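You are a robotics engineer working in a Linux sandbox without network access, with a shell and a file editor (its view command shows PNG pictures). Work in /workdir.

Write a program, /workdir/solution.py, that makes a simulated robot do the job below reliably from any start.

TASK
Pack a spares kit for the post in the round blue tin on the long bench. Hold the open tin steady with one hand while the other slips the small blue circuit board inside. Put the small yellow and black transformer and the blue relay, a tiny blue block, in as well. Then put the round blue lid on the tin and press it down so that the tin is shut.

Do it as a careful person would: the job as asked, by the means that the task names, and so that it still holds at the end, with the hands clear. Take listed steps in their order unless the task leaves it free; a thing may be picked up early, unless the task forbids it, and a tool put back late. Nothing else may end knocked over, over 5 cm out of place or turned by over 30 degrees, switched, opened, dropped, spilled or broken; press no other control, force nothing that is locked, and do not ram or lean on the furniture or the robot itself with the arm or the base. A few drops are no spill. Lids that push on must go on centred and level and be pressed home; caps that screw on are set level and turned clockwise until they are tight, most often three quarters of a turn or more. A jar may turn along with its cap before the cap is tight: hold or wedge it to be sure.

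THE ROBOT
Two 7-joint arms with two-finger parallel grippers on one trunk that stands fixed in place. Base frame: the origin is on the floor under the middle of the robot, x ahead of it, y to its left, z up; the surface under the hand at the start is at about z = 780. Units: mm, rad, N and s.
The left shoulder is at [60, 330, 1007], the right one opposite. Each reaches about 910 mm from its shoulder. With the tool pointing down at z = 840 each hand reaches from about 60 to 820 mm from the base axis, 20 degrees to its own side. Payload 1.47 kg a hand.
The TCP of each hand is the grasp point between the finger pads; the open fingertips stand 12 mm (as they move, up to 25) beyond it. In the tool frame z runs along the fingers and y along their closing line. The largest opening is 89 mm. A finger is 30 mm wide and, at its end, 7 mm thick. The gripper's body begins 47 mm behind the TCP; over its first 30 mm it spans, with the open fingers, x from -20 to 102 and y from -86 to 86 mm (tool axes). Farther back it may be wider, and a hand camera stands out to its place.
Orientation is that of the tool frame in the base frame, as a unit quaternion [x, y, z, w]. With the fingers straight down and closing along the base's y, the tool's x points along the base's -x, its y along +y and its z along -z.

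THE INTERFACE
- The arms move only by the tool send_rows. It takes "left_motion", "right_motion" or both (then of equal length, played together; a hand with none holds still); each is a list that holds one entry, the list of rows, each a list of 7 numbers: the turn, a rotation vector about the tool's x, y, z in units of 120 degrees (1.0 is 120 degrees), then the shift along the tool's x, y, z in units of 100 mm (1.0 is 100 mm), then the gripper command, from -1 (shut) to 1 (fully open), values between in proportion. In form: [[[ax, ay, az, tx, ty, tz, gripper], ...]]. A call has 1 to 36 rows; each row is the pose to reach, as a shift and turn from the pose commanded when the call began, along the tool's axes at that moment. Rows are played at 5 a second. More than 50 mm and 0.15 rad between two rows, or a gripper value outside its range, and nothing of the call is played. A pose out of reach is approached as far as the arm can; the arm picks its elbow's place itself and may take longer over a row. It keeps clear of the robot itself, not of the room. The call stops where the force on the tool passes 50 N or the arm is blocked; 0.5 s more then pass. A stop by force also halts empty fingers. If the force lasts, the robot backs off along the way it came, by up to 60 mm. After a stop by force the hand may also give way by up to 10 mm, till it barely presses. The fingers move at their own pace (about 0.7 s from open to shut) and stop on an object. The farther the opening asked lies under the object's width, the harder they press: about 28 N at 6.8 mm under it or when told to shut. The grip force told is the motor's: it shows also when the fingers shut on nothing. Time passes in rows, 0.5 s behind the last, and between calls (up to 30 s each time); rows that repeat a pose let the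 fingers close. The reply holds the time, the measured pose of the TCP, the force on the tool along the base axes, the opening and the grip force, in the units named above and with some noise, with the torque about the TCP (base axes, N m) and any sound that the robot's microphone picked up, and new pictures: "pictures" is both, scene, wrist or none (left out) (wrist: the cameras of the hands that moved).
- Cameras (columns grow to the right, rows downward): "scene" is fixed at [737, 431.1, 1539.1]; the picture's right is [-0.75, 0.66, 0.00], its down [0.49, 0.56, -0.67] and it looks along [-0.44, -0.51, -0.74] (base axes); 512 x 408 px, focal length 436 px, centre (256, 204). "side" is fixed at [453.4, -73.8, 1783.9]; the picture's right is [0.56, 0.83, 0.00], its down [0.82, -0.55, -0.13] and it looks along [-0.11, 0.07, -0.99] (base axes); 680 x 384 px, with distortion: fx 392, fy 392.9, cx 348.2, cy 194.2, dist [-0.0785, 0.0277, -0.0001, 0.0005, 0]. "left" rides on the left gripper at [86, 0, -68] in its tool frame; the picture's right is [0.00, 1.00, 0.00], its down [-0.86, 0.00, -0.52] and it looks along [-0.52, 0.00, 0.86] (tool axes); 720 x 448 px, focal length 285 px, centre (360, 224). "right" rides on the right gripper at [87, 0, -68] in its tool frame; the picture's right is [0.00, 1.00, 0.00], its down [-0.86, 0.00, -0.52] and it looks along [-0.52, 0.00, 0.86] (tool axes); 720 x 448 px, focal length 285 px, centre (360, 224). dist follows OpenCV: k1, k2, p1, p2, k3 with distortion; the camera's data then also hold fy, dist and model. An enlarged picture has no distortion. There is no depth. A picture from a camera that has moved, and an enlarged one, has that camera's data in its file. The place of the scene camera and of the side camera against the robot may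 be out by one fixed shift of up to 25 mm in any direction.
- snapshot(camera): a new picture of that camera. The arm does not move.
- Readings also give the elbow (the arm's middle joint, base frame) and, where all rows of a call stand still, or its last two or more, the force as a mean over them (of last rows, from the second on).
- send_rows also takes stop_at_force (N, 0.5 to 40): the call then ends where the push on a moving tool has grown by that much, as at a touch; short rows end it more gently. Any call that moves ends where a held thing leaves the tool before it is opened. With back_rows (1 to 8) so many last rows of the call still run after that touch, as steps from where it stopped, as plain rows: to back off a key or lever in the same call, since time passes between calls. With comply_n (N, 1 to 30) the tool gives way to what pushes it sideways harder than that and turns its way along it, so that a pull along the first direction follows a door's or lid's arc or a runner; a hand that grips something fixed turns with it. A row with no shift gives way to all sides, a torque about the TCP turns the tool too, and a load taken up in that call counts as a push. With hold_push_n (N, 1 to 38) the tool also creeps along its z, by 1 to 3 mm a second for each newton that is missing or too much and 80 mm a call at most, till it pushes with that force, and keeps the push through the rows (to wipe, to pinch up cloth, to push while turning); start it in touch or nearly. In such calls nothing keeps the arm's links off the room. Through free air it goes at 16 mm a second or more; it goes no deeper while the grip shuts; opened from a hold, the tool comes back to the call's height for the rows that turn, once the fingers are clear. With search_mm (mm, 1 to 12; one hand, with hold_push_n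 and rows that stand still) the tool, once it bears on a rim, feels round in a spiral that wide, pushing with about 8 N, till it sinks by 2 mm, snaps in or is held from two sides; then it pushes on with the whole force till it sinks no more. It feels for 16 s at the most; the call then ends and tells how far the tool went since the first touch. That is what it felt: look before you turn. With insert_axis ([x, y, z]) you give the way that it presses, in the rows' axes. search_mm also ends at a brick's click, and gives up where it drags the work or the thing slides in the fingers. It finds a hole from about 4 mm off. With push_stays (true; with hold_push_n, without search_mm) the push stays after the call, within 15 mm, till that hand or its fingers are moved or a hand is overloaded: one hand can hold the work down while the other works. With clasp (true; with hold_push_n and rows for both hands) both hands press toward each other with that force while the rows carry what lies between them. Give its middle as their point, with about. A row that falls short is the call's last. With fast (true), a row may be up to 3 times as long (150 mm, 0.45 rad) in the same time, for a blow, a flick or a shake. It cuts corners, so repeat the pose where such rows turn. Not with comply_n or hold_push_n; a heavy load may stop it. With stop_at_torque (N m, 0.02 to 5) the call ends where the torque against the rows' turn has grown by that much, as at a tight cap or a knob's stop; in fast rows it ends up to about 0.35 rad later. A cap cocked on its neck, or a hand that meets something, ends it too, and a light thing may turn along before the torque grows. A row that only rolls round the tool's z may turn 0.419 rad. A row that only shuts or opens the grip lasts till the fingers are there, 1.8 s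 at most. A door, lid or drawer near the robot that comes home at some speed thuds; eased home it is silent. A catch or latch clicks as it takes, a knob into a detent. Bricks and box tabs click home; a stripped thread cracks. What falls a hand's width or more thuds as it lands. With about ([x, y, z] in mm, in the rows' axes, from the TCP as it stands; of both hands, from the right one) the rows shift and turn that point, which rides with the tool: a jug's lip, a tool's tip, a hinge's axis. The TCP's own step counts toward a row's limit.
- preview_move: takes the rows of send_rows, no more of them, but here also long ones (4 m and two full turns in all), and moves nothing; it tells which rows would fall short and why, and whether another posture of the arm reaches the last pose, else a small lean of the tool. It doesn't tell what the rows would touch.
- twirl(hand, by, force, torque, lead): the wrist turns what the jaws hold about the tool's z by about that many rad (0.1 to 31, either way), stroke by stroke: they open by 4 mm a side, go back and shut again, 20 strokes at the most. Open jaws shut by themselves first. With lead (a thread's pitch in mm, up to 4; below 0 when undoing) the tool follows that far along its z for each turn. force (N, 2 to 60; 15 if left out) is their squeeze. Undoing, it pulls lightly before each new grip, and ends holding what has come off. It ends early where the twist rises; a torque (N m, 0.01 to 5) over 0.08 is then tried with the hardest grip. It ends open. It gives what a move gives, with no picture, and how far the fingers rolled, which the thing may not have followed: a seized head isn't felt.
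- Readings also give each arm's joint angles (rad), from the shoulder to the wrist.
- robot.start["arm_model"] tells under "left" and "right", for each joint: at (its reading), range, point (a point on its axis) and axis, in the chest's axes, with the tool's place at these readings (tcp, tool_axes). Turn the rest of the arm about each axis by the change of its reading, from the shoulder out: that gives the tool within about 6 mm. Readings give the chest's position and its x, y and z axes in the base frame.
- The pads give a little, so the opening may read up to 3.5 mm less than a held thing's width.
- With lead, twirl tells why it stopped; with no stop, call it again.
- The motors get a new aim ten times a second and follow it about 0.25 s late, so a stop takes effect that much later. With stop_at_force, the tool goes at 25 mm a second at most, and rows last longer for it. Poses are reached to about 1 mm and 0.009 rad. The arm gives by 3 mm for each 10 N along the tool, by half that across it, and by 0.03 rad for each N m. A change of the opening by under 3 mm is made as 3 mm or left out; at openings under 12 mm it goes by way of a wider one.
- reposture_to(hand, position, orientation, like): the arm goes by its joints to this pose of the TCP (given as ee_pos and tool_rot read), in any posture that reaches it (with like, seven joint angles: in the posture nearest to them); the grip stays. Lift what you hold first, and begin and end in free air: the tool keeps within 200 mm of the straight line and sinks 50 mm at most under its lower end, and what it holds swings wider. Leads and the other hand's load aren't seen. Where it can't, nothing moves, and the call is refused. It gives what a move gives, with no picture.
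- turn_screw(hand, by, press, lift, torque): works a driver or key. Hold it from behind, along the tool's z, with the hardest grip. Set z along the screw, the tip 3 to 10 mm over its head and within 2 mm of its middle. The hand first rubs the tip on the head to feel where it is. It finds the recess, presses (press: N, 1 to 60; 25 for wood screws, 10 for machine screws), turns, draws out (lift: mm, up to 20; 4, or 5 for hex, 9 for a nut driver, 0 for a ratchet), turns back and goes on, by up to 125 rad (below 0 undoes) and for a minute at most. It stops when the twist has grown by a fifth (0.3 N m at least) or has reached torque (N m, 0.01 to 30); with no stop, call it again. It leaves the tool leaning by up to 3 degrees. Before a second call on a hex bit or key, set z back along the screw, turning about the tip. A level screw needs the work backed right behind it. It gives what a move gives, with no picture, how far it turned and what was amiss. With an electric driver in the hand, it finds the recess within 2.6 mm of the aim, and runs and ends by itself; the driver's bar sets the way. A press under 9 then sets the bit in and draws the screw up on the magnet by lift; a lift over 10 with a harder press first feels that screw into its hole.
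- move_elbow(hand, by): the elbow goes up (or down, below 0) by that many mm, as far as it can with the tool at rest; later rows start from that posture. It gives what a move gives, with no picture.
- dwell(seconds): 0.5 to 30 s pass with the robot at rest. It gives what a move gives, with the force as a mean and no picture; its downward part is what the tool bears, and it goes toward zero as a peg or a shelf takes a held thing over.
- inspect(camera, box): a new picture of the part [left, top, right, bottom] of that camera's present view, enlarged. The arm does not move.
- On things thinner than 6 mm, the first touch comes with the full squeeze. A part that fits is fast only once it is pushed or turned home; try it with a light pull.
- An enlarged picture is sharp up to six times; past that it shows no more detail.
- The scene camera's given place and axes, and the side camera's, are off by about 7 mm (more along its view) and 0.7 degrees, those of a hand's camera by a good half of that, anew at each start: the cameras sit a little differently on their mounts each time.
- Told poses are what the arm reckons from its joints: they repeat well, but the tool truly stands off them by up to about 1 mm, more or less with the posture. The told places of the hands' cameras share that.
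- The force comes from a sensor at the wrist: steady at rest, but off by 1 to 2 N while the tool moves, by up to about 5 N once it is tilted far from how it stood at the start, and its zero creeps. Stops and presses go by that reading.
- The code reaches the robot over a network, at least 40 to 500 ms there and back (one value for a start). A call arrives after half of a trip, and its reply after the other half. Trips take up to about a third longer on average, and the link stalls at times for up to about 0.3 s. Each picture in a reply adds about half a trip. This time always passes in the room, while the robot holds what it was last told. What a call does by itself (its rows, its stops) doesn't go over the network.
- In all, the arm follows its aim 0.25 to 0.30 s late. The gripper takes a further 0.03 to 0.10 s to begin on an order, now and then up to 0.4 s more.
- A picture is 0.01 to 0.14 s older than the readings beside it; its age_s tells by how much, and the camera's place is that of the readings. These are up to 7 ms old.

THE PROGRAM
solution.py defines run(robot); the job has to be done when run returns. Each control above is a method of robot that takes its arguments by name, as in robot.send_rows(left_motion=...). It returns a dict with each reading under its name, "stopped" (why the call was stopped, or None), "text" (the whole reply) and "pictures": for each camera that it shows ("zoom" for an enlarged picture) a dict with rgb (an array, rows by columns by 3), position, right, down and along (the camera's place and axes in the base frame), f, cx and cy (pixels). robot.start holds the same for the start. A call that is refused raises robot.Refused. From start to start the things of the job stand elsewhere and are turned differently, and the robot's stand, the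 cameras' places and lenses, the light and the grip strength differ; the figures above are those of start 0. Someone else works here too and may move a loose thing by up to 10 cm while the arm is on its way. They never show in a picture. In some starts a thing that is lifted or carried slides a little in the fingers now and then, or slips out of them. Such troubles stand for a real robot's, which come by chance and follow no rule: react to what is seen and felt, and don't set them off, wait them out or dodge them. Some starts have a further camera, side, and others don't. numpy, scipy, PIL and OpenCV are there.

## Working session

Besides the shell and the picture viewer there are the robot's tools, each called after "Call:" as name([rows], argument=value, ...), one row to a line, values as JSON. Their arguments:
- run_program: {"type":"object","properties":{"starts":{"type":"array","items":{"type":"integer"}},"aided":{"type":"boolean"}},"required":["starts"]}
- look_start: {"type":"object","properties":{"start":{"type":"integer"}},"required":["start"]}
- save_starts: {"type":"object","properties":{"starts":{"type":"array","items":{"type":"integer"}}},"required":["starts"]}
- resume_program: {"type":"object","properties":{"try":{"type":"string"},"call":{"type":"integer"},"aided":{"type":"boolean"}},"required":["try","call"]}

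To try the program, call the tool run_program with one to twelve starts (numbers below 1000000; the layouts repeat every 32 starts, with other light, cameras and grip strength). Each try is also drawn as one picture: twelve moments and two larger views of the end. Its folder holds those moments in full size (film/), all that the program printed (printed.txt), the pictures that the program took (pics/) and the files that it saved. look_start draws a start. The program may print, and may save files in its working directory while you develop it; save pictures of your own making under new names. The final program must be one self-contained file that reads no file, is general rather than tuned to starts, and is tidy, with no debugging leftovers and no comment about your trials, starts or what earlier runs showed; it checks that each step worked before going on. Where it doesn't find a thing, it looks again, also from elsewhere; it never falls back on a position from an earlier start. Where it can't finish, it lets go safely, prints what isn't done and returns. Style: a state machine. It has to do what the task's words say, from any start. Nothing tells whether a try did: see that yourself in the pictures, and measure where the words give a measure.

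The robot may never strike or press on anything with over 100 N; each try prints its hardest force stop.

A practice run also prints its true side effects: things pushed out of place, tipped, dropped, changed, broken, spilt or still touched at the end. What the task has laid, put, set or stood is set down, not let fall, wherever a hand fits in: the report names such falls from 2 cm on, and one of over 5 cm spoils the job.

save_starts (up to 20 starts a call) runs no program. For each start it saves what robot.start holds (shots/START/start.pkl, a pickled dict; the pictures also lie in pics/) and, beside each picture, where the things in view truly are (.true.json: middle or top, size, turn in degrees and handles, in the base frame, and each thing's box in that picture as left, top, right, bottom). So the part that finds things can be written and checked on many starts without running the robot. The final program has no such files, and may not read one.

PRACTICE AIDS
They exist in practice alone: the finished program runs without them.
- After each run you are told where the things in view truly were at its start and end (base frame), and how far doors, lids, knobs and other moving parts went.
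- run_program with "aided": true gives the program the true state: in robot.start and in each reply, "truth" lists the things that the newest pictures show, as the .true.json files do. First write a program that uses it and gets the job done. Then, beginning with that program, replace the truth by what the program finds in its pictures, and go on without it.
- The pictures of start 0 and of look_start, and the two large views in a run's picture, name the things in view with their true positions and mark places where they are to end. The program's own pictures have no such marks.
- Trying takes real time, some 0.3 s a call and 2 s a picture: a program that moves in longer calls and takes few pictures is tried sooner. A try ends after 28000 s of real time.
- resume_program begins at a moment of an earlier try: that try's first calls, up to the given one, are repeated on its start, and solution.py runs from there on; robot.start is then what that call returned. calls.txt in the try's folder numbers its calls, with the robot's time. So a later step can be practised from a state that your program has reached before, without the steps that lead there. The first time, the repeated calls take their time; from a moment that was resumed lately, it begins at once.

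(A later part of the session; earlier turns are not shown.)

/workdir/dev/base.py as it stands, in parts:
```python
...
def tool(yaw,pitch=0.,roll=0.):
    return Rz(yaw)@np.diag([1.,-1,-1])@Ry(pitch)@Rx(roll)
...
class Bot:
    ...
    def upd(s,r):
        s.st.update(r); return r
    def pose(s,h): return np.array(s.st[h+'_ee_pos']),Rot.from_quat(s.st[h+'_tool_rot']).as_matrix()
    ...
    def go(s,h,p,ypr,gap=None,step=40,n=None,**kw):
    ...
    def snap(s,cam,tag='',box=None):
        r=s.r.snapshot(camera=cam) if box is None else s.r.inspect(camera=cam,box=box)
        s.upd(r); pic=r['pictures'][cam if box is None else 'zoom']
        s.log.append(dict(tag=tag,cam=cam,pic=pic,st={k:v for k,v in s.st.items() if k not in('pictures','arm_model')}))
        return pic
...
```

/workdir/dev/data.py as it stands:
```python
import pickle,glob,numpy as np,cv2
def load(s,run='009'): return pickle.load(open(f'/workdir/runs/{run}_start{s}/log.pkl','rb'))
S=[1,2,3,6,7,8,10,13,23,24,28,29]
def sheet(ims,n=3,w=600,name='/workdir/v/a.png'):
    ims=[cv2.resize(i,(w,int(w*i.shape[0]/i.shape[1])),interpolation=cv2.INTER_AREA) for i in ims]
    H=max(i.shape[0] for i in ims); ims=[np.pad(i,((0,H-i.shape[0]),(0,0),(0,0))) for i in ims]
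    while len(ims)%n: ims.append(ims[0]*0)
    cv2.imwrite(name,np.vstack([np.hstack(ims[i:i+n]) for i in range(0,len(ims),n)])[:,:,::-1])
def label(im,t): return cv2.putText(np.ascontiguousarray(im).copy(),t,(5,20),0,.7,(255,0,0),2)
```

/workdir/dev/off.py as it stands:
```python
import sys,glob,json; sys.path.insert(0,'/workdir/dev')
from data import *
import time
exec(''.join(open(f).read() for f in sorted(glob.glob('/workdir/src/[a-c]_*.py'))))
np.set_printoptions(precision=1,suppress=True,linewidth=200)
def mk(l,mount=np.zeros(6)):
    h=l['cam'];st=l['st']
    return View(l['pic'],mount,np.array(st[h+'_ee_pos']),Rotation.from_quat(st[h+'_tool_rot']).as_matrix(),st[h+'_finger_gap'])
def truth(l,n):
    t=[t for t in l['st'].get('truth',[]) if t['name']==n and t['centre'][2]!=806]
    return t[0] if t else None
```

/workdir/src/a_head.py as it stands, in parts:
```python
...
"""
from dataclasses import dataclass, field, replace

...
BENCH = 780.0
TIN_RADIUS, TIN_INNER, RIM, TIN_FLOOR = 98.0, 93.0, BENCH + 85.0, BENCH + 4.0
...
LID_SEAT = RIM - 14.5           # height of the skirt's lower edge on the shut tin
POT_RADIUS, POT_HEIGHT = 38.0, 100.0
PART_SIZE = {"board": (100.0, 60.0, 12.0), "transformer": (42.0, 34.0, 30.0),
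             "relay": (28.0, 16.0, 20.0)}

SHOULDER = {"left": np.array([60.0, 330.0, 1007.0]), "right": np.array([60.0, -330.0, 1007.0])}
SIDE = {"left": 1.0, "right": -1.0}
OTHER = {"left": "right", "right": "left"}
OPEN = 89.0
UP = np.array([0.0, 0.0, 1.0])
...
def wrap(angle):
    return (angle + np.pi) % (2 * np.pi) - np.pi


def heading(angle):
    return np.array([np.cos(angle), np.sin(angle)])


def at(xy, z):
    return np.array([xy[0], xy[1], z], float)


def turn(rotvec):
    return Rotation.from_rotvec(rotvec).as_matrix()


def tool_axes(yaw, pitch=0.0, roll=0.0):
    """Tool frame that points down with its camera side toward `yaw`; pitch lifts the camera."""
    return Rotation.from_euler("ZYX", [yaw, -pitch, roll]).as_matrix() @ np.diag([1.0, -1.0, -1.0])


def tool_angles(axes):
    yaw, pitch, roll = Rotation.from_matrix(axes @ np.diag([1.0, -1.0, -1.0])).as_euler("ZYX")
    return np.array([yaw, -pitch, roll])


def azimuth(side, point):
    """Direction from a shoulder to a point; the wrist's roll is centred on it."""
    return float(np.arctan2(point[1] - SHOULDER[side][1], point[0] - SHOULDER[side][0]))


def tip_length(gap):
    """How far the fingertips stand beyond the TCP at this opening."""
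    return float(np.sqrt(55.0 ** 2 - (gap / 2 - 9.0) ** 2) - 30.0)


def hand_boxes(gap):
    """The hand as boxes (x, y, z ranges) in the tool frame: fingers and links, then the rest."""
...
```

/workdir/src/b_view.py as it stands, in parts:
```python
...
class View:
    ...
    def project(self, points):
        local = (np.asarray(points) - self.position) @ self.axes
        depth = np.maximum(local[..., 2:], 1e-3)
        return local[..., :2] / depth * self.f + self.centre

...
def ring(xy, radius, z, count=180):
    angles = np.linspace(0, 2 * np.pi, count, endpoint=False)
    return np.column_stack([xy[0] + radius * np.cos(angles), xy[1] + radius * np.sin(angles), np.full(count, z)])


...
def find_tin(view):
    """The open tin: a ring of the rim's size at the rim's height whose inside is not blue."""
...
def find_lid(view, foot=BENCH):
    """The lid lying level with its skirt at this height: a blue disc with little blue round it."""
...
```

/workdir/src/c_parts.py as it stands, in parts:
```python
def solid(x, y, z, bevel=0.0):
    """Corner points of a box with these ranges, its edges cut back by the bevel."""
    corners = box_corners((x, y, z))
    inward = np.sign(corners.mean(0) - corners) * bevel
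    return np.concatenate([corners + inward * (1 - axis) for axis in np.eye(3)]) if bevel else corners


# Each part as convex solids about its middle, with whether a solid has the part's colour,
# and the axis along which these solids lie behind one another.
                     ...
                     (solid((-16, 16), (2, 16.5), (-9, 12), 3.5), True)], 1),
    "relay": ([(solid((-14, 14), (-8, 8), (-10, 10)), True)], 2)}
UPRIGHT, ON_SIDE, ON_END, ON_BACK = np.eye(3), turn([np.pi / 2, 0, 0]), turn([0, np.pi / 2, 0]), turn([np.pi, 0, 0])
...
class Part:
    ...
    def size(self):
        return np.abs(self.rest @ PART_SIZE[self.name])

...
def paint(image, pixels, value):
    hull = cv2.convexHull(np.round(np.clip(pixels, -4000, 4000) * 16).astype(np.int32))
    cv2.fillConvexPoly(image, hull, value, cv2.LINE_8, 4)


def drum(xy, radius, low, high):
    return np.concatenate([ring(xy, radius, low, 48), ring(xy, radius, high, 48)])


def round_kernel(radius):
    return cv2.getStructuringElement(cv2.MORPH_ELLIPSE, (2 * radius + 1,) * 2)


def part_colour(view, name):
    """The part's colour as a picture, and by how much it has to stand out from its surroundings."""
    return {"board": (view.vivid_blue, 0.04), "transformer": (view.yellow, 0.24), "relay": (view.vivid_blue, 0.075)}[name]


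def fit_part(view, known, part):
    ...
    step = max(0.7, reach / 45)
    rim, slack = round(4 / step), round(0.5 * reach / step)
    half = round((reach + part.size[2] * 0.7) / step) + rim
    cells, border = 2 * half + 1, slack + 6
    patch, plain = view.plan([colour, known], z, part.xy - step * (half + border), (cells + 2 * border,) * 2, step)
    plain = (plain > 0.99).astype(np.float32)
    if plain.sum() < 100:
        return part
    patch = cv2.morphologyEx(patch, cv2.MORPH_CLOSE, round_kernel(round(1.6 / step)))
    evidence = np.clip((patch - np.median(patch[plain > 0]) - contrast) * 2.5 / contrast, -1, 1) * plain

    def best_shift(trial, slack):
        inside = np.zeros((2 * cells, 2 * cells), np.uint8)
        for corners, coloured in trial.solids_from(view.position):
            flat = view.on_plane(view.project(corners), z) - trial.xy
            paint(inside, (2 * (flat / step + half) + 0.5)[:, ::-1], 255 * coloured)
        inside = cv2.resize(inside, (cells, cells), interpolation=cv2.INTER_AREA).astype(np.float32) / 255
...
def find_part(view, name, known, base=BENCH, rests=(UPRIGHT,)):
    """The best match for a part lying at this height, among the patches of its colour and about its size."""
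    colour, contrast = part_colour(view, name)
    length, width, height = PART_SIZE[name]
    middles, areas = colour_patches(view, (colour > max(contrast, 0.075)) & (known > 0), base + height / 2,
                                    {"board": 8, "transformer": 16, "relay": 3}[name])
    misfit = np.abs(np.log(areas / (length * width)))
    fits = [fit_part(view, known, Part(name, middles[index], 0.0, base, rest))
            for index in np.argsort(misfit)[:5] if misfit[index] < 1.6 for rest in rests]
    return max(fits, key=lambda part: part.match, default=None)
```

```bash
cd /workdir; grep -h -i -E "heard|snap\b|pop" runs/00[4-8]*/printed.txt | cut -c1-400 | head -12; python - <<'E'
p='src/c_parts.py'; s=open(p).read()
s=s.replace("round_kernel(round(1.6 / step))","round_kernel(round(2.2 / step))")
s=s.replace('''    "relay": ([(solid((-14, 14), (-8, 8), (-10, 10)), True)], 2)}''','''    "relay": ([(solid((-14, 14), (-8, 8), (-10, 10)), True)], 2),
    "pot": ([(drum((0, 0), 37, -50, 50), True)], 2)}''')
d='''def drum(xy, radius, low, high):
    return np.concatenate([ring(xy, radius, low, 48), ring(xy, radius, high, 48)])


'''
s=s.replace(d,'').replace("# Each part as convex",d+"# Each part as convex")
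s=s.replace('''    return {"board": (view.vivid_blue, 0.04), "transformer": (view.yellow, 0.24), "relay": (view.vivid_blue, 0.075)}[name]''','''    return {"board": (view.vivid_blue, 0.04), "relay": (view.vivid_blue, 0.075)}.get(name, (view.yellow, 0.24))''')
s=s.replace('''{"board": 8, "transformer": 16, "relay": 3}[name]''','''{"board": 8, "transformer": 16}.get(name, 3)''')
open(p,'w').write(s)
p='src/a_head.py'; s=open(p).read()
s=s.replace('''POT_RADIUS, POT_HEIGHT = 38.0, 100.0\n''','').replace('''"relay": (28.0, 16.0, 20.0)}''','''"relay": (28.0, 16.0, 20.0), "pot": (76.0, 76.0, 100.0)}''')
open(p,'w').write(s)
E
cd dev; cat > t6.py <<'E'
from off import *
M=pickle.load(open('mounts.pkl','rb'))
R=[]
for s in S:
    T={}
    for i,l in enumerate(load(s)):
        for t in l['st']['truth']:
            if t['centre'][2]!=806: T[t['name']]=t
        if len(T)<6: continue
        v=mk(l,M[s,l['cam']] if l['tag'] not in('start','A') else np.zeros(6))
        a=find_tin(v); b=find_lid(v)
        known=v.clear.copy()
        if a: paint(known,v.project(drum(a.xy,101,BENCH,RIM+2)),0)
        p=find_part(v,'pot',known)
        e=lambda c,n: round(float(np.linalg.norm(c.xy-T[n]['centre'][:2])),1)
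        R.append((s,l['tag'],l['cam'],a and (e(a,'biscuit tin'),round(a.support,2)),b and (e(b,'lid'),round(b.support,2)),p and (e(p,'yellow pot'),round(p.match,2))))
pickle.dump(R,open('t6.pkl','wb'))
for k,n in((3,'tin'),(4,'lid'),(5,'pot')):
    q=[r for r in R if r[k]]
    print(n,len(q),'of',len(R),'A missing',[(r[0],r[2]) for r in R if r[1]=='A' and not r[k]])
    print(' worst',[(r[0],r[1],r[k][0],float(r[k][1])) for r in sorted(q,key=lambda r:-r[k][0])[:14]])
    print(' A',[(r[k][0],float(r[k][1])) for r in q if r[1]=='A'])
    if n=='pot': print(' best false',sorted([(float(r[k][1]),r[k][0]) for r in q if r[k][0]>12])[::-1][:10])
E
python t6.py
```

```text
     TEXT ['heard: snap'] ['heard']
     TEXT ['heard: pop'] ['heard']
     TEXT ['heard: snap'] ['heard']
     TEXT ['heard: pop'] ['heard']Traceback (most recent call last):
  File "/workdir/dev/t6.py", line 16, in <module>
    R.append((s,l['tag'],l['cam'],a and (e(a,'biscuit tin'),round(a.support,2)),b and (e(b,'lid'),round(b.support,2)),p and (e(p,'yellow pot'),round(p.match,2))))
                                                                                                                             ~^^^^^^^^^^^^^^^^
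  File "/workdir/dev/t6.py", line 15, in <lambda>
    e=lambda c,n: round(float(np.linalg.norm(c.xy-T[n]['centre'][:2])),1)
                                                  ~^^^
KeyError: 'yellow pot'
```

```bash
cd /workdir/dev; python - <<'E'
import json,glob,collections
from data import *
C=collections.Counter()
for f in glob.glob('/workdir/shots/*/pics/*.true.json')+glob.glob('/workdir/shots/*/*.true.json'):
    j=json.load(open(f))
    for t in (j if isinstance(j,list) else j.get('things',[])): C[t['name'],tuple(round(x) for x in t['size'])]+=1
print(C)
C=collections.Counter()
for s in S:
    for l in load(s):
        for t in l['st']['truth']: C[t['name']]+=1
        if 'heard' in l['st']: print(repr(l['st']['heard']))
print(C)
for l in load(0,'007')+load(0,'006'):
    if 'heard' in l['st']: print(repr(l['st']['heard']))
E
```

```text
Counter({('timing board', (100, 60, 12)): 168, ('biscuit tin', (196, 196, 85)): 160, ('transformer', (42, 34, 30)): 160, ('relay', (33, 16, 20)): 160, ('lid', (202, 202, 34)): 160, ('yellow pot', (76, 74, 100)): 156, ('power board', (170, 120, 27)): 16, ('television chassis', (700, 400, 70)): 8, ('main board', (150, 100, 17)): 8, ('television speaker', (110, 42, 28)): 8})
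Counter({'timing board': 268, 'biscuit tin': 252, 'transformer': 252, 'relay': 252, 'lid': 252, 'yellow pot': 249, 'power board': 128, 'television chassis': 6, 'main board': 6, 'television speaker': 6})Traceback (most recent call last):
  File "<stdin>", line 14, in <module>
  File "/workdir/dev/data.py", line 2, in load
    def load(s,run='009'): return pickle.load(open(f'/workdir/runs/{run}_start{s}/log.pkl','rb'))
                                              ~~~~^^^^^^^^^^^^^^^^^^^^^^^^^^^^^^^^^^^^^^^^^^^^^^
FileNotFoundError: [Errno 2] No such file or directory: '/workdir/runs/007_start0/log.pkl'
```

```bash
cd /workdir/dev; sed -i "s/if len(T)<6: continue/if 'yellow pot' not in T: continue/" t6.py; python t6.py
```

```text
tin 189 of 249 A missing []
 worst [(3, 'A', 17.7, 0.41), (13, 'cal3', 16.2, 0.82), (3, 'start', 14.9, 0.55), (7, 'start', 9.5, 0.89), (7, 'A', 8.5, 0.87), (23, 'A', 8.2, 0.9), (6, 'A', 8.0, 0.46), (23, 'start', 7.8, 0.85), (29, 'start', 7.8, 0.73), (6, 'start', 6.9, 0.81), (8, 'A', 6.3, 0.86), (13, 'A', 6.3, 0.64), (2, 'start', 6.1, 0.91), (8, 'start', 6.0, 0.96)]
 A [(4.8, 0.57), (2.9, 0.53), (4.9, 0.87), (5.0, 0.99), (17.7, 0.41), (3.8, 0.46), (8.0, 0.46), (4.4, 0.59), (8.5, 0.87), (3.2, 0.92), (5.2, 0.84), (6.3, 0.86), (1.1, 0.97), (1.9, 0.87), (6.3, 0.64), (8.2, 0.9), (1.8, 0.7), (4.0, 0.79), (1.9, 0.69), (5.5, 0.92), (3.5, 0.88), (6.0, 0.46), (4.1, 0.57)]
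lid 138 of 249 A missing []
 worst [(6, 'start', 10.9, 0.72), (6, 'cal0', 10.9, 0.44), (2, 'A', 10.4, 0.81), (10, 'start', 9.9, 0.73), (13, 'A', 8.6, 0.72), (7, 'start', 8.5, 0.82), (13, 'cal0', 8.3, 0.42), (23, 'A', 8.3, 0.85), (24, 'start', 8.1, 0.9), (7, 'start', 8.0, 1.0), (2, 'start', 7.7, 0.49), (29, 'A', 7.7, 0.6), (7, 'B', 7.6, 0.77), (7, 'A', 7.5, 0.67)]
 A [(5.2, 0.93), (4.0, 0.67), (4.0, 1.0), (10.4, 0.81), (0.8, 0.42), (3.8, 0.51), (4.1, 0.93), (7.1, 0.87), (7.2, 1.0), (7.5, 0.67), (3.7, 0.63), (5.3, 0.48), (1.8, 0.92), (4.4, 0.53), (8.6, 0.72), (8.3, 0.85), (2.2, 0.8), (6.9, 0.95), (6.6, 0.73), (6.6, 1.0), (6.2, 0.94), (2.5, 0.66), (7.7, 0.6)]
pot 171 of 249 A missing [(2, 'left'), (3, 'left'), (6, 'left'), (24, 'left'), (29, 'left')]
 worst [(13, 'cal1', 294.4, 0.14), (7, 'hover transformer', 119.1, 0.15), (2, 'hover timing board', 104.2, 0.23), (23, 'hover timing board', 73.3, 0.08), (1, 'hover transformer', 65.8, 0.24), (2, 'start', 43.4, 0.19), (28, 'nadir timing board', 35.1, 0.23), (29, 'hover relay', 32.6, 0.26), (28, 'hover timing board', 32.0, 0.25), (28, 'cal0', 31.2, 0.24), (7, 'nadir timing board', 27.4, 0.27), (8, 'cal3', 24.4, 0.45), (24, 'nadir timing board', 22.6, 0.13), (2, 'nadir timing board', 22.4, 0.37)]
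 A [(4.2, 0.48), (3.2, 0.83), (4.3, 0.75), (4.3, 0.8), (7.1, 0.79), (8.2, 0.7), (2.6, 0.85), (8.7, 0.45), (8.6, 0.6), (5.9, 0.13), (1.6, 0.74), (8.2, 0.76), (8.1, 0.54), (2.5, 0.73), (6.4, 0.73), (10.0, 0.41), (6.0, 0.73), (4.1, 0.85)]
 best false [(0.51, 18.8), (0.47, 19.3), (0.45, 24.4), (0.37, 22.4), (0.32, 19.6), (0.3, 13.6), (0.27, 27.4), (0.26, 32.6), (0.25, 32.0), (0.24, 65.8)]
```

```bash
cd /workdir/dev; python - <<'E'
from off import *
for s in range(32):
    st=pickle.load(open(f'/workdir/shots/{s}/start.pkl','rb'))
    o=[]
    for h in('left','right'):
        p=np.array(st[h+'_ee_pos']); a=tool_angles(Rotation.from_quat(st[h+'_tool_rot']).as_matrix())
        o.append(f"{h[0]} {np.round(p)} rel {np.degrees(wrap(a[0]-azimuth(h,p))):.0f} j7 {np.degrees(st[h+'_joint angles'][6]):.0f} tilt {np.degrees(a[1:])}")
    print(s,*o,st['chest position'])
ims=[]
for s in (0,2,5,11):
    st=pickle.load(open(f'/workdir/shots/{s}/start.pkl','rb'))
    for c in ('scene','side'):
        if c in st['pictures']: ims.append(label(st['pictures'][c]['rgb'],f'{s} {c}'))
sheet(ims,3,620)
E
sed -n '/def run/,$p' e5.py | head -90
```

```text
0 l [ 382.   85. 1132.] rel -143 j7 -142 tilt [-0.  0.] r [ 348. -179. 1106.] rel 152 j7 -136 tilt [-0.  0.] [-0.1, 0.1, 1007.0]
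1 l [ 359.  157. 1151.] rel -150 j7 -137 tilt [ 0.  -0.2] r [ 361. -152. 1158.] rel 149 j7 -141 tilt [-0.  0.] [-0.1, 0.0, 1006.9]
2 l [ 378.  100. 1090.] rel -144 j7 -144 tilt [0.1 0. ] r [ 391. -246. 1094.] rel 166 j7 -139 tilt [-0.  0.] [-0.3, -0.0, 1006.9]
3 l [ 378.  102. 1135.] rel -144 j7 -144 tilt [-0.  0.] r [ 404. -226. 1079.] rel 163 j7 -139 tilt [-0.  0.] [0.1, 0.1, 1007.1]
4 l [ 369.  132. 1126.] rel -147 j7 -136 tilt [-0.  0.] r [ 356. -163. 1140.] rel 150 j7 -136 tilt [-0.1  0.2] [-0.2, -0.1, 1007.2]
5 l [ 364.  145. 1148.] rel -149 j7 -138 tilt [-0.  0.] r [ 341. -192. 1136.] rel 154 j7 -138 tilt [-0.  0.] [0.1, -0.0, 1007.0]
6 l [ 380.   93. 1173.] rel -144 j7 -142 tilt [-0.  0.] r [ 307. -244. 1183.] rel 161 j7 -136 tilt [-0.  0.] [0.1, -0.0, 1007.0]
7 l [ 345.  186. 1161.] rel -153 j7 -137 tilt [-0.1 -0.1] r [ 362. -150. 1140.] rel 149 j7 -139 tilt [-0.  0.] [-0.0, 0.2, 1006.9]
8 l [ 408.  219. 1096.] rel -162 j7 -154 tilt [-0.  0.] r [ 368. -136. 1127.] rel 148 j7 -139 tilt [-0.  0.] [-0.1, 0.0, 1007.1]
9 l [ 353.  169. 1183.] rel -151 j7 -146 tilt [-0.  0.] r [ 369. -130. 1096.] rel 147 j7 -140 tilt [-0.  0.] [0.1, 0.1, 1006.9]
10 l [ 368.  132. 1175.] rel -147 j7 -140 tilt [-0.   0.1] r [ 363. -147. 1160.] rel 149 j7 -141 tilt [ 0.  -0.2] [-0.1, -0.1, 1007.0]
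11 l [ 371.  128. 1171.] rel -147 j7 -145 tilt [-0.2 -0.1] r [ 322. -222. 1152.] rel 158 j7 -138 tilt [0.1 0. ] [-0.2, 0.0, 1006.9]
12 l [ 353.  170. 1157.] rel -151 j7 -145 tilt [-0.  0.] r [ 350. -176. 1185.] rel 152 j7 -137 tilt [ 0.  -0.1] [0.1, 0.1, 1006.9]
13 l [ 418.  199. 1080.] rel -160 j7 -154 tilt [-0.  0.] r [ 344. -612. 1113.] rel -135 j7 136 tilt [-0.  0.] [-0.1, -0.2, 1007.0]
14 l [ 363.  146. 1170.] rel -149 j7 -140 tilt [-0.  0.] r [ 362. -148. 1084.] rel 149 j7 -140 tilt [-0.  0.] [0.2, -0.1, 1006.9]
15 l [ 371.  123. 1138.] rel -146 j7 -139 tilt [-0.  0.] r [ 350. -176. 1111.] rel 152 j7 -136 tilt [-0.  0.] [-0.2, -0.1, 1007.0]
16 l [ 380.   96. 1111.] rel -144 j7 -141 tilt [-0.  0.] r [ 354. -168. 1124.] rel 151 j7 -136 tilt [ 0.  -0.1] [0.0, 0.1, 1007.0]
17 l [ 375.  114. 1082.] rel -146 j7 -144 tilt [-0.  0.] r [ 320. -225. 1146.] rel 158 j7 -138 tilt [-0.1  0. ] [-0.0, -0.1, 1006.9]
18 l [ 346.  184. 1130.] rel -153 j7 -140 tilt [-0.  0.] r [ 429. -175. 1078.] rel 157 j7 -144 tilt [ 0.1 -0.5] [-0.0, 0.0, 1007.0]
19 l [ 358.  159. 1135.] rel -150 j7 -140 tilt [-0.  0.] r [ 371. -126. 1154.] rel 147 j7 -141 tilt [-0.   0.1] [0.0, 0.1, 1007.0]
20 l [ 360.  152. 1169.] rel -150 j7 -140 tilt [0.1 0. ] r [ 366. -138. 1145.] rel 148 j7 -140 tilt [-0.  0.] [-0.1, -0.1, 1007.0]
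21 l [ 413.  208. 1077.] rel -161 j7 -143 tilt [0.1 0. ] r [ 377. -106. 1110.] rel 145 j7 -141 tilt [-0.  0.] [0.1, -0.1, 1007.1]
22 l [ 344.  188. 1164.] rel -153 j7 -139 tilt [-0.1 -0.1] r [ 365. -142. 1182.] rel 148 j7 -141 tilt [-0.  0.] [0.0, 0.1, 1007.0]
23 l [ 356.  163. 1120.] rel -151 j7 -133 tilt [0.1 0. ] r [ 360. -595. 1076.] rel -139 j7 140 tilt [-0.  0.] [0.1, 0.1, 1007.1]
24 l [ 384.   75. 1116.] rel -142 j7 -142 tilt [-0.   0.1] r [ 389. -328. 1084.] rel 180 j7 -153 tilt [-0.  0.] [-0.1, -0.1, 1007.0]
25 l [ 375.  112. 1152.] rel -145 j7 -141 tilt [-0.1  0. ] r [ 369. -131. 1119.] rel 147 j7 -141 tilt [-0.  0.] [-0.0, -0.1, 1007.0]
26 l [ 380.   94. 1108.] rel -144 j7 -142 tilt [-0.1 -0.1] r [ 365. -142. 1166.] rel 148 j7 -141 tilt [-0.  0.] [0.2, 0.1, 1007.0]
27 l [ 383.   82. 1092.] rel -143 j7 -141 tilt [-0.1  0. ] r [ 402. -229. 1080.] rel 163 j7 -139 tilt [-0.  0.] [-0.1, -0.1, 1007.1]
28 l [ 358.  160. 1093.] rel -150 j7 -138 tilt [-0.1 -0.2] r [ 349. -179. 1167.] rel 152 j7 -136 tilt [0.2 0.1] [0.1, 0.0, 1007.0]
29 l [ 317.   41. 1164.] rel -132 j7 -134 tilt [0.1 0.1] r [ 375. -329. 1089.] rel 180 j7 -152 tilt [-0.  0.] [-0.1, -0.0, 1007.0]
30 l [ 368.  134. 1135.] rel -148 j7 -145 tilt [-0.   0.1] r [ 422. -284. 1102.] rel 173 j7 -138 tilt [-0.2  0. ] [-0.2, -0.0, 1007.1]
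31 l [ 381.   90. 1099.] rel -143 j7 -142 tilt [-0.  0.] r [ 354. -166. 1184.] rel 151 j7 -137 tilt [-0.  0.] [-0.1, 0.1, 1007.1]
def run(robot):
    b=Bot(robot); b.grip['left']=0
    Y=D(90); u=tool(Y)[:,1]
    def pose(t,off,low,tilt):
        R=Rot.from_rotvec(np.cross([0,0,1],u)*tilt).as_matrix()
        L=np.array([t[0],t[1],865+low])+u*(off+100)
        return L+R@(np.array([0,0,47.4])-100*u),R@tool(Y)
    for dx,dy in ((0,0),(3,0),(-3,0),(0,3),(0,-3),(4,4),(-4,-4)):
        b.snap('scene'); t=np.array(tr(b,'biscuit tin')['centre'])+[dx,dy,0]
        print('OFFSET',dx,dy,t)
        A=D(6)
        play(b,'left',[pose(t,7,12,A/2),pose(t,7,12,A),pose(t,7,12,A)])
        play(b,'left',[pose(t,7,z,A) for z in np.linspace(9,-6,6)])
        play(b,'left',[pose(t,o,-6,A) for o in np.linspace(5,-6,6)])
        play(b,'left',[pose(t,-6,-6,a) for a in np.linspace(A,0,7)[1:]])
        play(b,'left',[pose(t,-4.5,z,0) for z in np.linspace(-6,-12,4)])
        show(b)
        play(b,'left',[pose(t,-4.5,z,0) for z in np.linspace(-8,12,5)])
```

View /workdir/v/a.png

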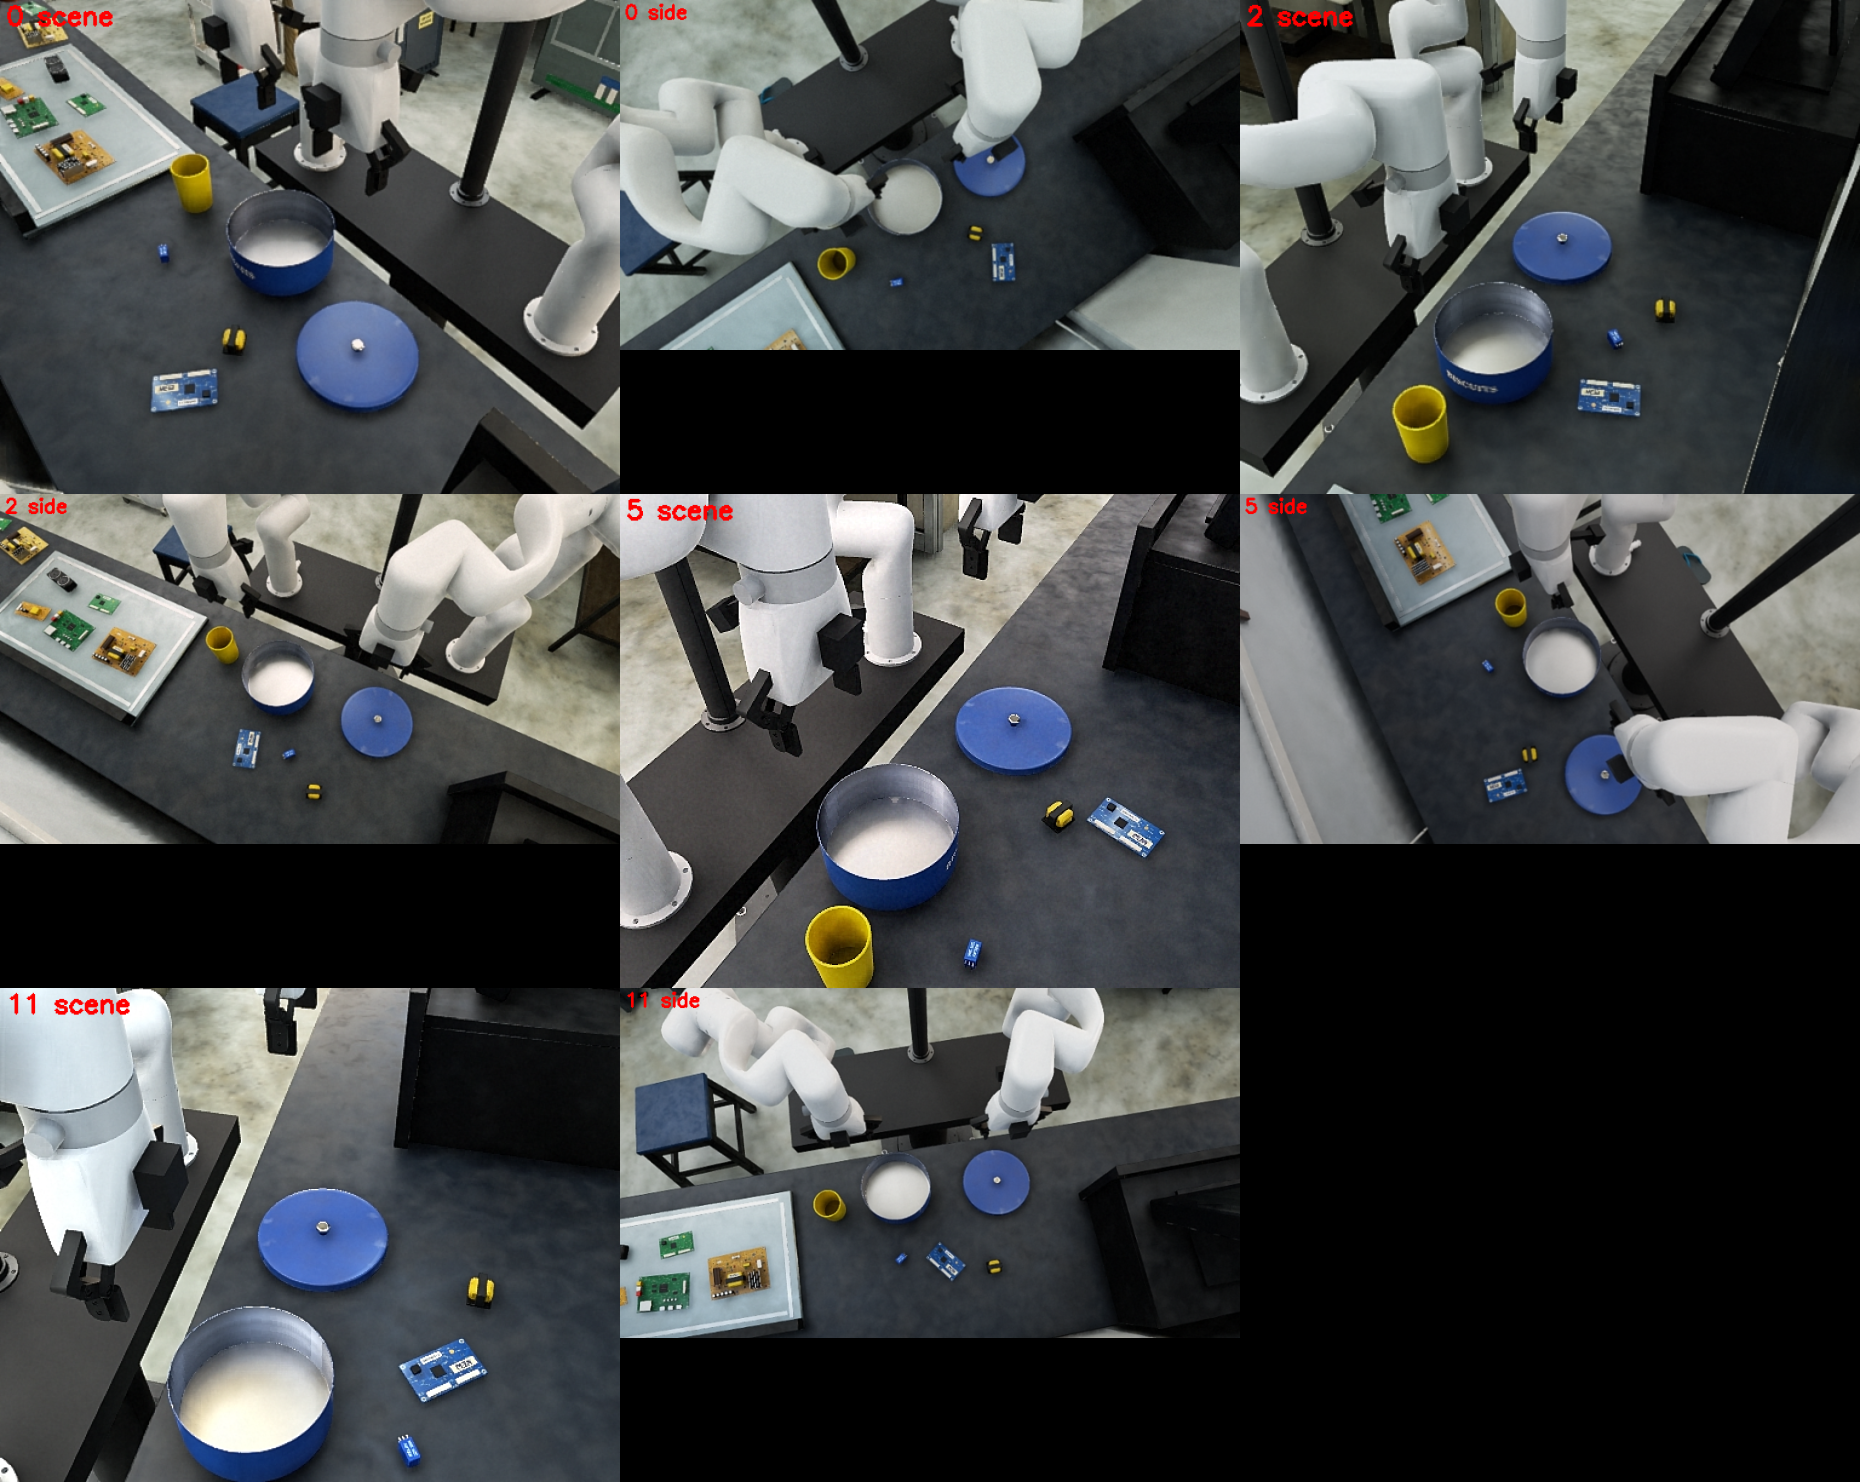

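```bash
cd /workdir; cat > src/d_plan.py <<'E'


# ------------------------------------------------------------------- planning

ROLL_LIMIT = np.radians(160)
HOLD_RADIUS, HOLD_HEIGHT, HOLD_OPENING = 95.5, RIM + 3.0, 30.0
HOVER = RIM + 55.0              # an empty hand clears everything on the bench at this height


def reach_margin(side, position, angles):
    """How much farther the arm could stretch at this pose; below zero it is out of reach."""
    if abs(wrap(angles[0] - azimuth(side, position))) > ROLL_LIMIT:
        return -100.0
    down = tool_axes(*angles)[:, 2]
    wrist = position - 247.0 * down - SHOULDER[side]
    height = wrist @ down
    return 642.0 - float(np.hypot(height, np.linalg.norm(wrist - height * down) - 76.0))


def within_reach(side, position, angles):
    """The pose drawn in toward the shoulder as far as it takes to reach it."""
    position = np.array(position, float)
    for _ in range(4):
        position[:2] += heading(azimuth(side, position)) * min(reach_margin(side, position, angles) - 5.0, 0.0)
    return position


def underside(box, spacing=8.0):
    x, y = (np.linspace(low, high, int(np.ceil((high - low) / spacing)) + 1) for low, high in box[:2])
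    return np.array([[a, b, box[2][1]] for a in x for b in y])


@cache
def hand_points(gap):
    fingers, body = hand_boxes(gap)
    return np.concatenate([underside(box) for box in fingers] + [underside(box, 16.0) for box in body])


@dataclass
class Obstacle:
    """A rounded rectangle that stands up to `top`; a hollow one fills everything outside it."""
    xy: np.ndarray
    top: float
    radius: float = 0.0
    half: tuple = (0.0, 0.0)
    yaw: float = 0.0
    hollow: bool = False

    def clearance(self, points):
        """The room that these points keep coming straight down; height is surer and counts more."""
        beyond = np.abs((points[..., :2] - self.xy) @ turn([0, 0, self.yaw])[:2, :2]) - self.half
        distance = np.linalg.norm(np.maximum(beyond, 0), axis=-1) + np.minimum(beyond.max(-1), 0) - self.radius
        return np.maximum(-distance if self.hollow else distance, 2.5 * (points[..., 2] - self.top)).min(-1)


def part_obstacle(part):
    if part.name == "pot":
        return Obstacle(part.xy, part.base + part.size[2], part.size[0] / 2 + 4)
    pins = 5.0 if part.name == "relay" else 0.0
    return Obstacle(part.xy, part.base + part.size[2], 0.0, (part.size[0] / 2 + pins, part.size[1] / 2), part.yaw)


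def hand_obstacles(position, yaw, gap):
    fingers, body = hand_boxes(gap)
    return [Obstacle((position + tool_axes(yaw) @ np.mean(box, 1))[:2], position[2] - box[2][0], 0.0,
                     tuple(np.ptp(box[:2], axis=1) / 2), yaw) for box in fingers + body]


def clearance(points, obstacles):
    return np.min([obstacle.clearance(points) for obstacle in obstacles] + [np.full(points.shape[:-2], 99.0)], 0)


@dataclass
class Grasp:
    side: str
    position: np.ndarray
    angles: np.ndarray
    opening: float
    width: float
    load: np.ndarray            # points of the held thing's underside, in the tool frame
    score: float = 0.0

    @property
    def hang(self):
        """How far the load hangs below the TCP of an upright tool."""
        return float(self.load[:, 2].max())


def plan_grasp(side, part, obstacles):
    """The way of taking a part that leaves the hand most room, or None if it is out of reach."""
    best = None
    for quarter, pitch in product(range(4), np.radians([0, 12, 24])):
        length, width = part.size[quarter % 2], part.size[1 - quarter % 2]
        angles = np.array([part.yaw + quarter * np.pi / 2, pitch, 0.0])
        axes = tool_axes(*angles)
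        if width > OPEN - 15:
            continue
        lifts = [1.5] if part.name == "board" else [0.4 * part.size[2], 0.2 * part.size[2]]
        for slide, lift, spare in product((0, 7, -7, 14, -14), lifts, (20, 14, 9)):
            tips = at(part.xy + slide * heading(angles[0]), part.base + max(lift, 1.5 + 15 * np.sin(pitch)))
            position = tips - tip_length(width) * axes[:, 2]
            if abs(slide) > length / 3 or reach_margin(side, at(position, HOVER), angles) < 0:
                continue
            room = clearance(position + hand_points(width + spare) @ axes.T, obstacles)
            score = (min(room, 12.0) / 2 + min(room, spare / 2) - 0.2 * abs(slide) - 30 * pitch
                     - 4 * (width > length) - 0.5 * (lift != lifts[0])
                     - 0.5 * abs(wrap(angles[0] - azimuth(side, position))))
            if best is None or score > best.score:
                bottom = underside([(-half, half) for half in part.size / 2 * [1, 1, -1]])
                load = (part.centre + bottom @ turn([0, 0, part.yaw]).T - position) @ axes
                best = Grasp(side, position, angles, width + spare, width, load, score)
    return best


def plan_hold(side, tin, obstacles, keep_from):
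    """Where on the rim a hand pinches the tin's wall: on its own side and away from `keep_from`."""
    between = heading(azimuth(side, tin)) - heading(azimuth(OTHER[side], tin))
    own_side = np.arctan2(-between[1], -between[0])
    best = None
    for swing, camera in product(np.radians(np.arange(-60, 61, 6)), (np.pi / 2, -np.pi / 2)):
        position = at(tin + HOLD_RADIUS * heading(own_side + swing), HOLD_HEIGHT)
        angles = np.array([own_side + swing + camera, 0.0, 0.0])
        points = position + hand_points(HOLD_OPENING) @ tool_axes(*angles).T
        apart = np.linalg.norm(points[:, :2] - keep_from, axis=1).min()
        score = min(clearance(points, obstacles), 15.0) + 0.1 * min(apart, 190.0) - 6 * abs(swing)
        if reach_margin(side, at(position, HOVER), angles) > 0 and (best is None or score > best.score):
            best = Grasp(side, position, angles, HOLD_OPENING, 5.0, np.zeros((1, 3)), score)
    return best


def plan_setting(grasp, tin, obstacles):
    """Tool pose for setting a held part on the tin's floor, off the middle so as to leave room."""
    obstacles = obstacles + [Obstacle(tin, RIM, TIN_INNER, hollow=True)]
    points = np.concatenate([hand_points(grasp.width + RELEASE), grasp.load])
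    shifts = np.array([[x, y, 0.0] for x in range(-52, 53, 4) for y in range(-12, 13, 6)])
    middle = at(tin, TIN_FLOOR + grasp.hang)
    best = (-np.inf, None, None)
    for swing in np.radians(np.arange(-150, 151, 10)):
        angles = np.array([azimuth(grasp.side, tin) + swing, 0.0, 0.0])
        axes = tool_axes(*angles)
        positions = middle + shifts @ axes.T
        room = clearance(positions[:, None] + points @ axes.T, obstacles)
        outward = np.linalg.norm(shifts[:, :2] + grasp.load[:, :2].mean(0), axis=1)
        scores = np.minimum(room, 8.0) + 0.05 * np.minimum(room, 20.0) + 0.05 * outward - 0.2 * abs(swing)
        for index in np.argsort(-scores)[:8]:
            if scores[index] > best[0] and reach_margin(grasp.side, positions[index] + 150 * UP, angles) > 0:
                best = (scores[index], positions[index], angles)
    return best[1:]
E
sed -i 's/^from dataclasses import dataclass, field, replace/from dataclasses import dataclass, replace\nfrom functools import cache\nfrom itertools import product/; s/^OPEN = 89.0/OPEN, RELEASE = 89.0, 9.0        # the widest opening, and how much the fingers open to let go/' src/a_head.py
sed -i 's/\[a-c\]_/[a-d]_/' dev/off.py
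cd dev; cat > t7.py <<'E'
from off import *
N={'board':'timing board','transformer':'transformer','relay':'relay','pot':'yellow pot'}
def layout(s):
    T={}
    for f in glob.glob(f'/workdir/shots/{s}/**/*.true.json',recursive=True):
        j=json.load(open(f))
        for t in (j if isinstance(j,list) else j['things']):
            if t['centre'][2]!=806: T[t['name']]=t
    P={n:Part(n,np.array(T[k]['centre'][:2])-(2.5*heading(np.radians(T[k]['yaw'])) if n=='relay' else 0),np.radians(T[k]['yaw']),BENCH,UPRIGHT) for n,k in N.items()}
    return P,np.array(T['biscuit tin']['centre'][:2]),np.array(T['lid']['centre'][:2])
def segdist(p,a,b):
    t=np.clip((p-a)@(b-a)/((b-a)@(b-a)),0,1); return np.linalg.norm(a+t*(b-a)-p)
if __name__=='__main__':
  for s in range(32):
    P,tin,lid=layout(s); t0=time.time()
    packed=[]; out=f'{s:2d}'
    for n in('board','transformer','relay'):
        part=P.pop(n)
        base=[part_obstacle(p) for p in P.values()]+[Obstacle(lid,BENCH+19,101)]
        opts=[]
        for side in SIDE:
            ob=base+[Obstacle(tin,RIM,98)]; extra=[]; sep=999; h=None
            if n=='board':
                h=plan_hold(OTHER[side],tin,base,part.xy); extra=hand_obstacles(h.position,h.angles[0],6)
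                sep=segdist(h.position[:2],SHOULDER[side][:2],part.xy)
            g=plan_grasp(side,part,ob+extra)
            if g: opts.append((g.score+(0.05*min(sep,220) if h else 0.01*reach_margin(side,g.position,g.angles)),g,h,extra,sep,ob))
        _,g,h,extra,sep,ob=max(opts,key=lambda o:o[0])
        room=clearance(g.position+hand_points(g.opening)@tool_axes(*g.angles).T,ob+extra)
        p,a=plan_setting(g,tin,extra+[part_obstacle(q) for q in packed])
        pts=p+np.concatenate([hand_points(g.width+RELEASE),g.load])@tool_axes(*a).T
        r2=clearance(pts,extra+[part_obstacle(q) for q in packed]+[Obstacle(tin,RIM,TIN_INNER,hollow=True)])
        c=p+tool_axes(*a)@g.load.mean(0)
        packed.append(Part(n,c[:2],part.yaw+a[0]-g.angles[0],TIN_FLOOR,UPRIGHT))
        out+=f" | {n[0]} {g.side[0]} op{g.opening-g.width:.0f} w{g.width:.0f} sl{g.load[:,0].mean():3.0f} p{np.degrees(g.angles[1]):.0f} room{room:3.0f} set{r2:4.1f} r{np.linalg.norm(c[:2]-tin):3.0f}"
        if h: out+=f" sep{sep:4.0f} phi{np.degrees(np.arctan2(*(h.position[:2]-tin)[::-1])):5.0f} hr{clearance(h.position+hand_points(30)@tool_axes(*h.angles).T,base):3.0f} d{np.linalg.norm(h.position[:2]-part.xy):4.0f}"
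    print(out,'%.1fs'%(time.time()-t0))
E
python t7.py
```

```text
 0 | b l op20 w60 sl -0 p0 room 44 set 6.2 r 24 sep 335 phi  -99 hr 58 d 377 | t r op20 w34 sl  0 p0 room 63 set 0.7 r 52 | r r op20 w16 sl  0 p0 room 62 set 1.7 r 48 2.5s
 1 | b l op20 w60 sl  0 p0 room 22 set 6.2 r 24 sep 288 phi  -94 hr 39 d 336 | t l op20 w34 sl  0 p0 room 99 set 1.0 r 48 | r r op20 w16 sl -0 p0 room 62 set 1.7 r 48 2.4s
 2 | b r op20 w60 sl -0 p0 room 44 set 6.2 r 24 sep 155 phi  101 hr 99 d 244 | t l op20 w34 sl -0 p0 room 65 set 0.7 r 52 | r l op20 w16 sl -0 p0 room 49 set 1.7 r 48 2.4s
 3 | b l op20 w60 sl  0 p0 room 65 set 6.2 r 24 sep 234 phi  -97 hr 41 d 266 | t l op20 w34 sl -0 p0 room 40 set 1.0 r 48 | r r op20 w16 sl -0 p0 room 99 set 1.2 r 48 2.5s
 4 | b l op20 w60 sl -0 p0 room 14 set 6.2 r 24 sep 233 phi  -98 hr 75 d 243 | t r op20 w34 sl  0 p0 room 84 set 0.7 r 52 | r r op20 w16 sl  0 p0 room 99 set 1.7 r 48 2.5s
 5 | b l op20 w60 sl  0 p0 room 47 set 6.2 r 24 sep 397 phi -100 hr 30 d 430 | t l op20 w34 sl -0 p0 room 53 set 1.0 r 48 | r r op20 w16 sl -0 p0 room 42 set 1.7 r 48 2.4s
 6 | b l op20 w60 sl -0 p0 room 48 set 6.2 r 24 sep 282 phi -105 hr 50 d 293 | t r op20 w34 sl  0 p0 room 99 set 0.7 r 52 | r r op20 w16 sl -3 p24 room 13 set 6.6 r 55 2.4s
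 7 | b r op20 w60 sl  7 p0 room 11 set 6.2 r 31 sep 198 phi   87 hr 99 d 245 | t l op20 w34 sl -0 p0 room 37 set 3.5 r 48 | r l op20 w16 sl  0 p0 room 95 set 1.7 r 48 2.4s
 8 | b l op20 w60 sl  0 p0 room 35 set 6.2 r 24 sep 276 phi -127 hr 19 d 308 | t l op20 w34 sl  0 p0 room 46 set 0.7 r 52 | r r op20 w16 sl -0 p0 room 62 set 1.7 r 48 2.4s
 9 | b l op20 w60 sl -0 p0 room 99 set 6.2 r 24 sep 313 phi  -93 hr 33 d 354 | t r op20 w34 sl -0 p0 room 84 set 0.7 r 52 | r r op20 w16 sl  0 p0 room 76 set 1.7 r 48 2.4s
10 | b l op20 w60 sl -0 p0 room 10 set 6.2 r 24 sep 367 phi -112 hr 16 d 368 | t l op20 w34 sl  0 p0 room 99 set 0.7 r 52 | r r op20 w16 sl  0 p0 room 22 set 2.3 r 44 2.3s
11 | b l op20 w60 sl  0 p0 room 74 set 6.2 r 24 sep 304 phi -103 hr 27 d 318 | t l op20 w34 sl  0 p0 room 99 set 1.0 r 48 | r r op20 w16 sl -0 p0 room 45 set 1.7 r 48 2.4s
12 | b l op20 w60 sl -0 p0 room 58 set 6.2 r 24 sep 244 phi  -96 hr 24 d 307 | t l op20 w34 sl -0 p0 room 99 set 1.0 r 48 | r r op20 w16 sl  0 p0 room 36 set 1.7 r 48 2.4sTraceback (most recent call last):
  File "/workdir/dev/t7.py", line 15, in <module>
    P,tin,lid=layout(s); t0=time.time()
              ~~~~~~^^^
  File "/workdir/dev/t7.py", line 9, in layout
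    P={n:Part(n,np.array(T[k]['centre'][:2])-(2.5*heading(np.radians(T[k]['yaw'])) if n=='relay' else 0),np.radians(T[k]['yaw']),BENCH,UPRIGHT) for n,k in N.items()}
                         ~^^^
KeyError: 'yellow pot'
```

```bash
cd /workdir; cat > dev/e8.py <<'E'
def run(robot):
    import builtins,io,contextlib
    b=Bot(robot); out=[]
    def tin():
        b.upd(robot.snapshot(camera='scene')); 
        t=[t for t in b.st['truth'] if t['name']=='biscuit tin']
        if not t:
            b.upd(robot.snapshot(camera='left')); t=[t for t in b.st['truth'] if t['name']=='biscuit tin']
        return np.array(t[0]['centre'][:2]),t[0]['tilt']
    with contextlib.redirect_stdout(open('dbg.txt','w')):
        b.go('right',[260,-520,1100],[0,0,0])
        b.go('left',[260,520,1100],[0,0,0]); b.snap('scene')
        t,_=tin()
        for gap,z in((69,806),(43,820),(43,816),(25,817),(25,813)):
            for d,dist in(((1,0),78),((-1,0),78),((0,1),60),((0,-1),60)):
                if d[1] and gap==69: dist=35
                if d[0] and gap==69: dist=60
                d=np.array(d)
                b.go('left',[*t,max(z,b.pose('left')[0][2]) if b.pose('left')[0][2]<900 else 930],[0,0,0],gap=gap)
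                b.go('left',[*t,z],[0,0,0],step=15)
                b.go('left',[*(t+d*dist),z],[0,0,0],step=5)
                p=b.pose('left')[0]; t,tl=tin()
                out.append(f"g{gap} z{z} d{d} off {np.round(p[:2]-t,0)} z{p[2]:.0f} {tl}")
        b.go('left',[*t,z],[0,0,0]);b.go('left',[*t,950],[0,0,0])
    print('\n'.join(out))
E
cat dev/base.py dev/e8.py > solution.py
```

```text
(no output)
```

Call:
run_program(starts=[2], aided=true)

```text
start 2: the program ran to its end; ended at 143 s after 88 calls; force stops 0; side effects: none; picture: runs/010_start2/film.png
truly, at the start (base frame, mm): timing board middle [623.0, -138.0, 786.0], turned 19.0 degrees; biscuit tin middle [413.0, -146.0, 822.0], turned 5.0 degrees; transformer middle [644.0, 76.0, 795.0], turned -68.0 degrees; relay middle [588.0, -28.0, 790.0], turned -41.0 degrees; yellow pot middle [400.0, -340.0, 830.0], turned 180.0 degrees; lid middle [400.0, 150.0, 797.0], turned 180.0 degrees
truly, at the end (base frame, mm): timing board middle [623.0, -138.0, 786.0], turned 19.0 degrees; biscuit tin middle [423.0, -151.0, 822.0], turned -1.0 degrees; transformer middle [644.0, 76.0, 795.0], turned -68.0 degrees; relay middle [588.0, -28.0, 790.0], turned -41.0 degrees; yellow pot middle [400.0, -340.0, 830.0], turned 180.0 degrees; lid middle [400.0, 150.0, 797.0], turned 180.0 degrees; power board middle [540.0, -630.0, 813.0], turned -87.0 degrees
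g69 z806 d[1 0] off [42.  2.] z807 0
g69 z806 d[-1  0] off [-44.  -1.] z806 0
g69 z806 d[0 1] off [ 1. 13.] z806 0
g69 z806 d[ 0 -1] off [ -2. -12.] z806 0
g43 z820 d[1 0] off [60. -1.] z821 0
g43 z820 d[-1  0] off [-62.   2.] z822 0
g43 z820 d[0 1] off [ 0. 28.] z822 0
g43 z820 d[ 0 -1] off [ -1. -28.] z822 0
g43 z816 d[1 0] off [56. -2.] z817 0
g43 z816 d[-1  0] off [-57.   2.] z816 0
g43 z816 d[0 1] off [ 1. 22.] z817 0
g43 z816 d[ 0 -1] off [ -2. -23.] z816 0
g25 z817 d[1 0] off [59. -2.] z818 0
g25 z817 d[-1  0] off [-62.   0.] z817 0
g25 z817 d[0 1] off [ 0. 30.] z817 0
g25 z817 d[ 0 -1] off [  1. -29.] z818 0
g25 z813 d[1 0] off [58.  1.] z813 0
g25 z813 d[-1  0] off [-63.   1.] z813 0
g25 z813 d[0 1] off [-0. 29.] z813 0
g25 z813 d[ 0 -1] off [  0. -28.] z814 0
```

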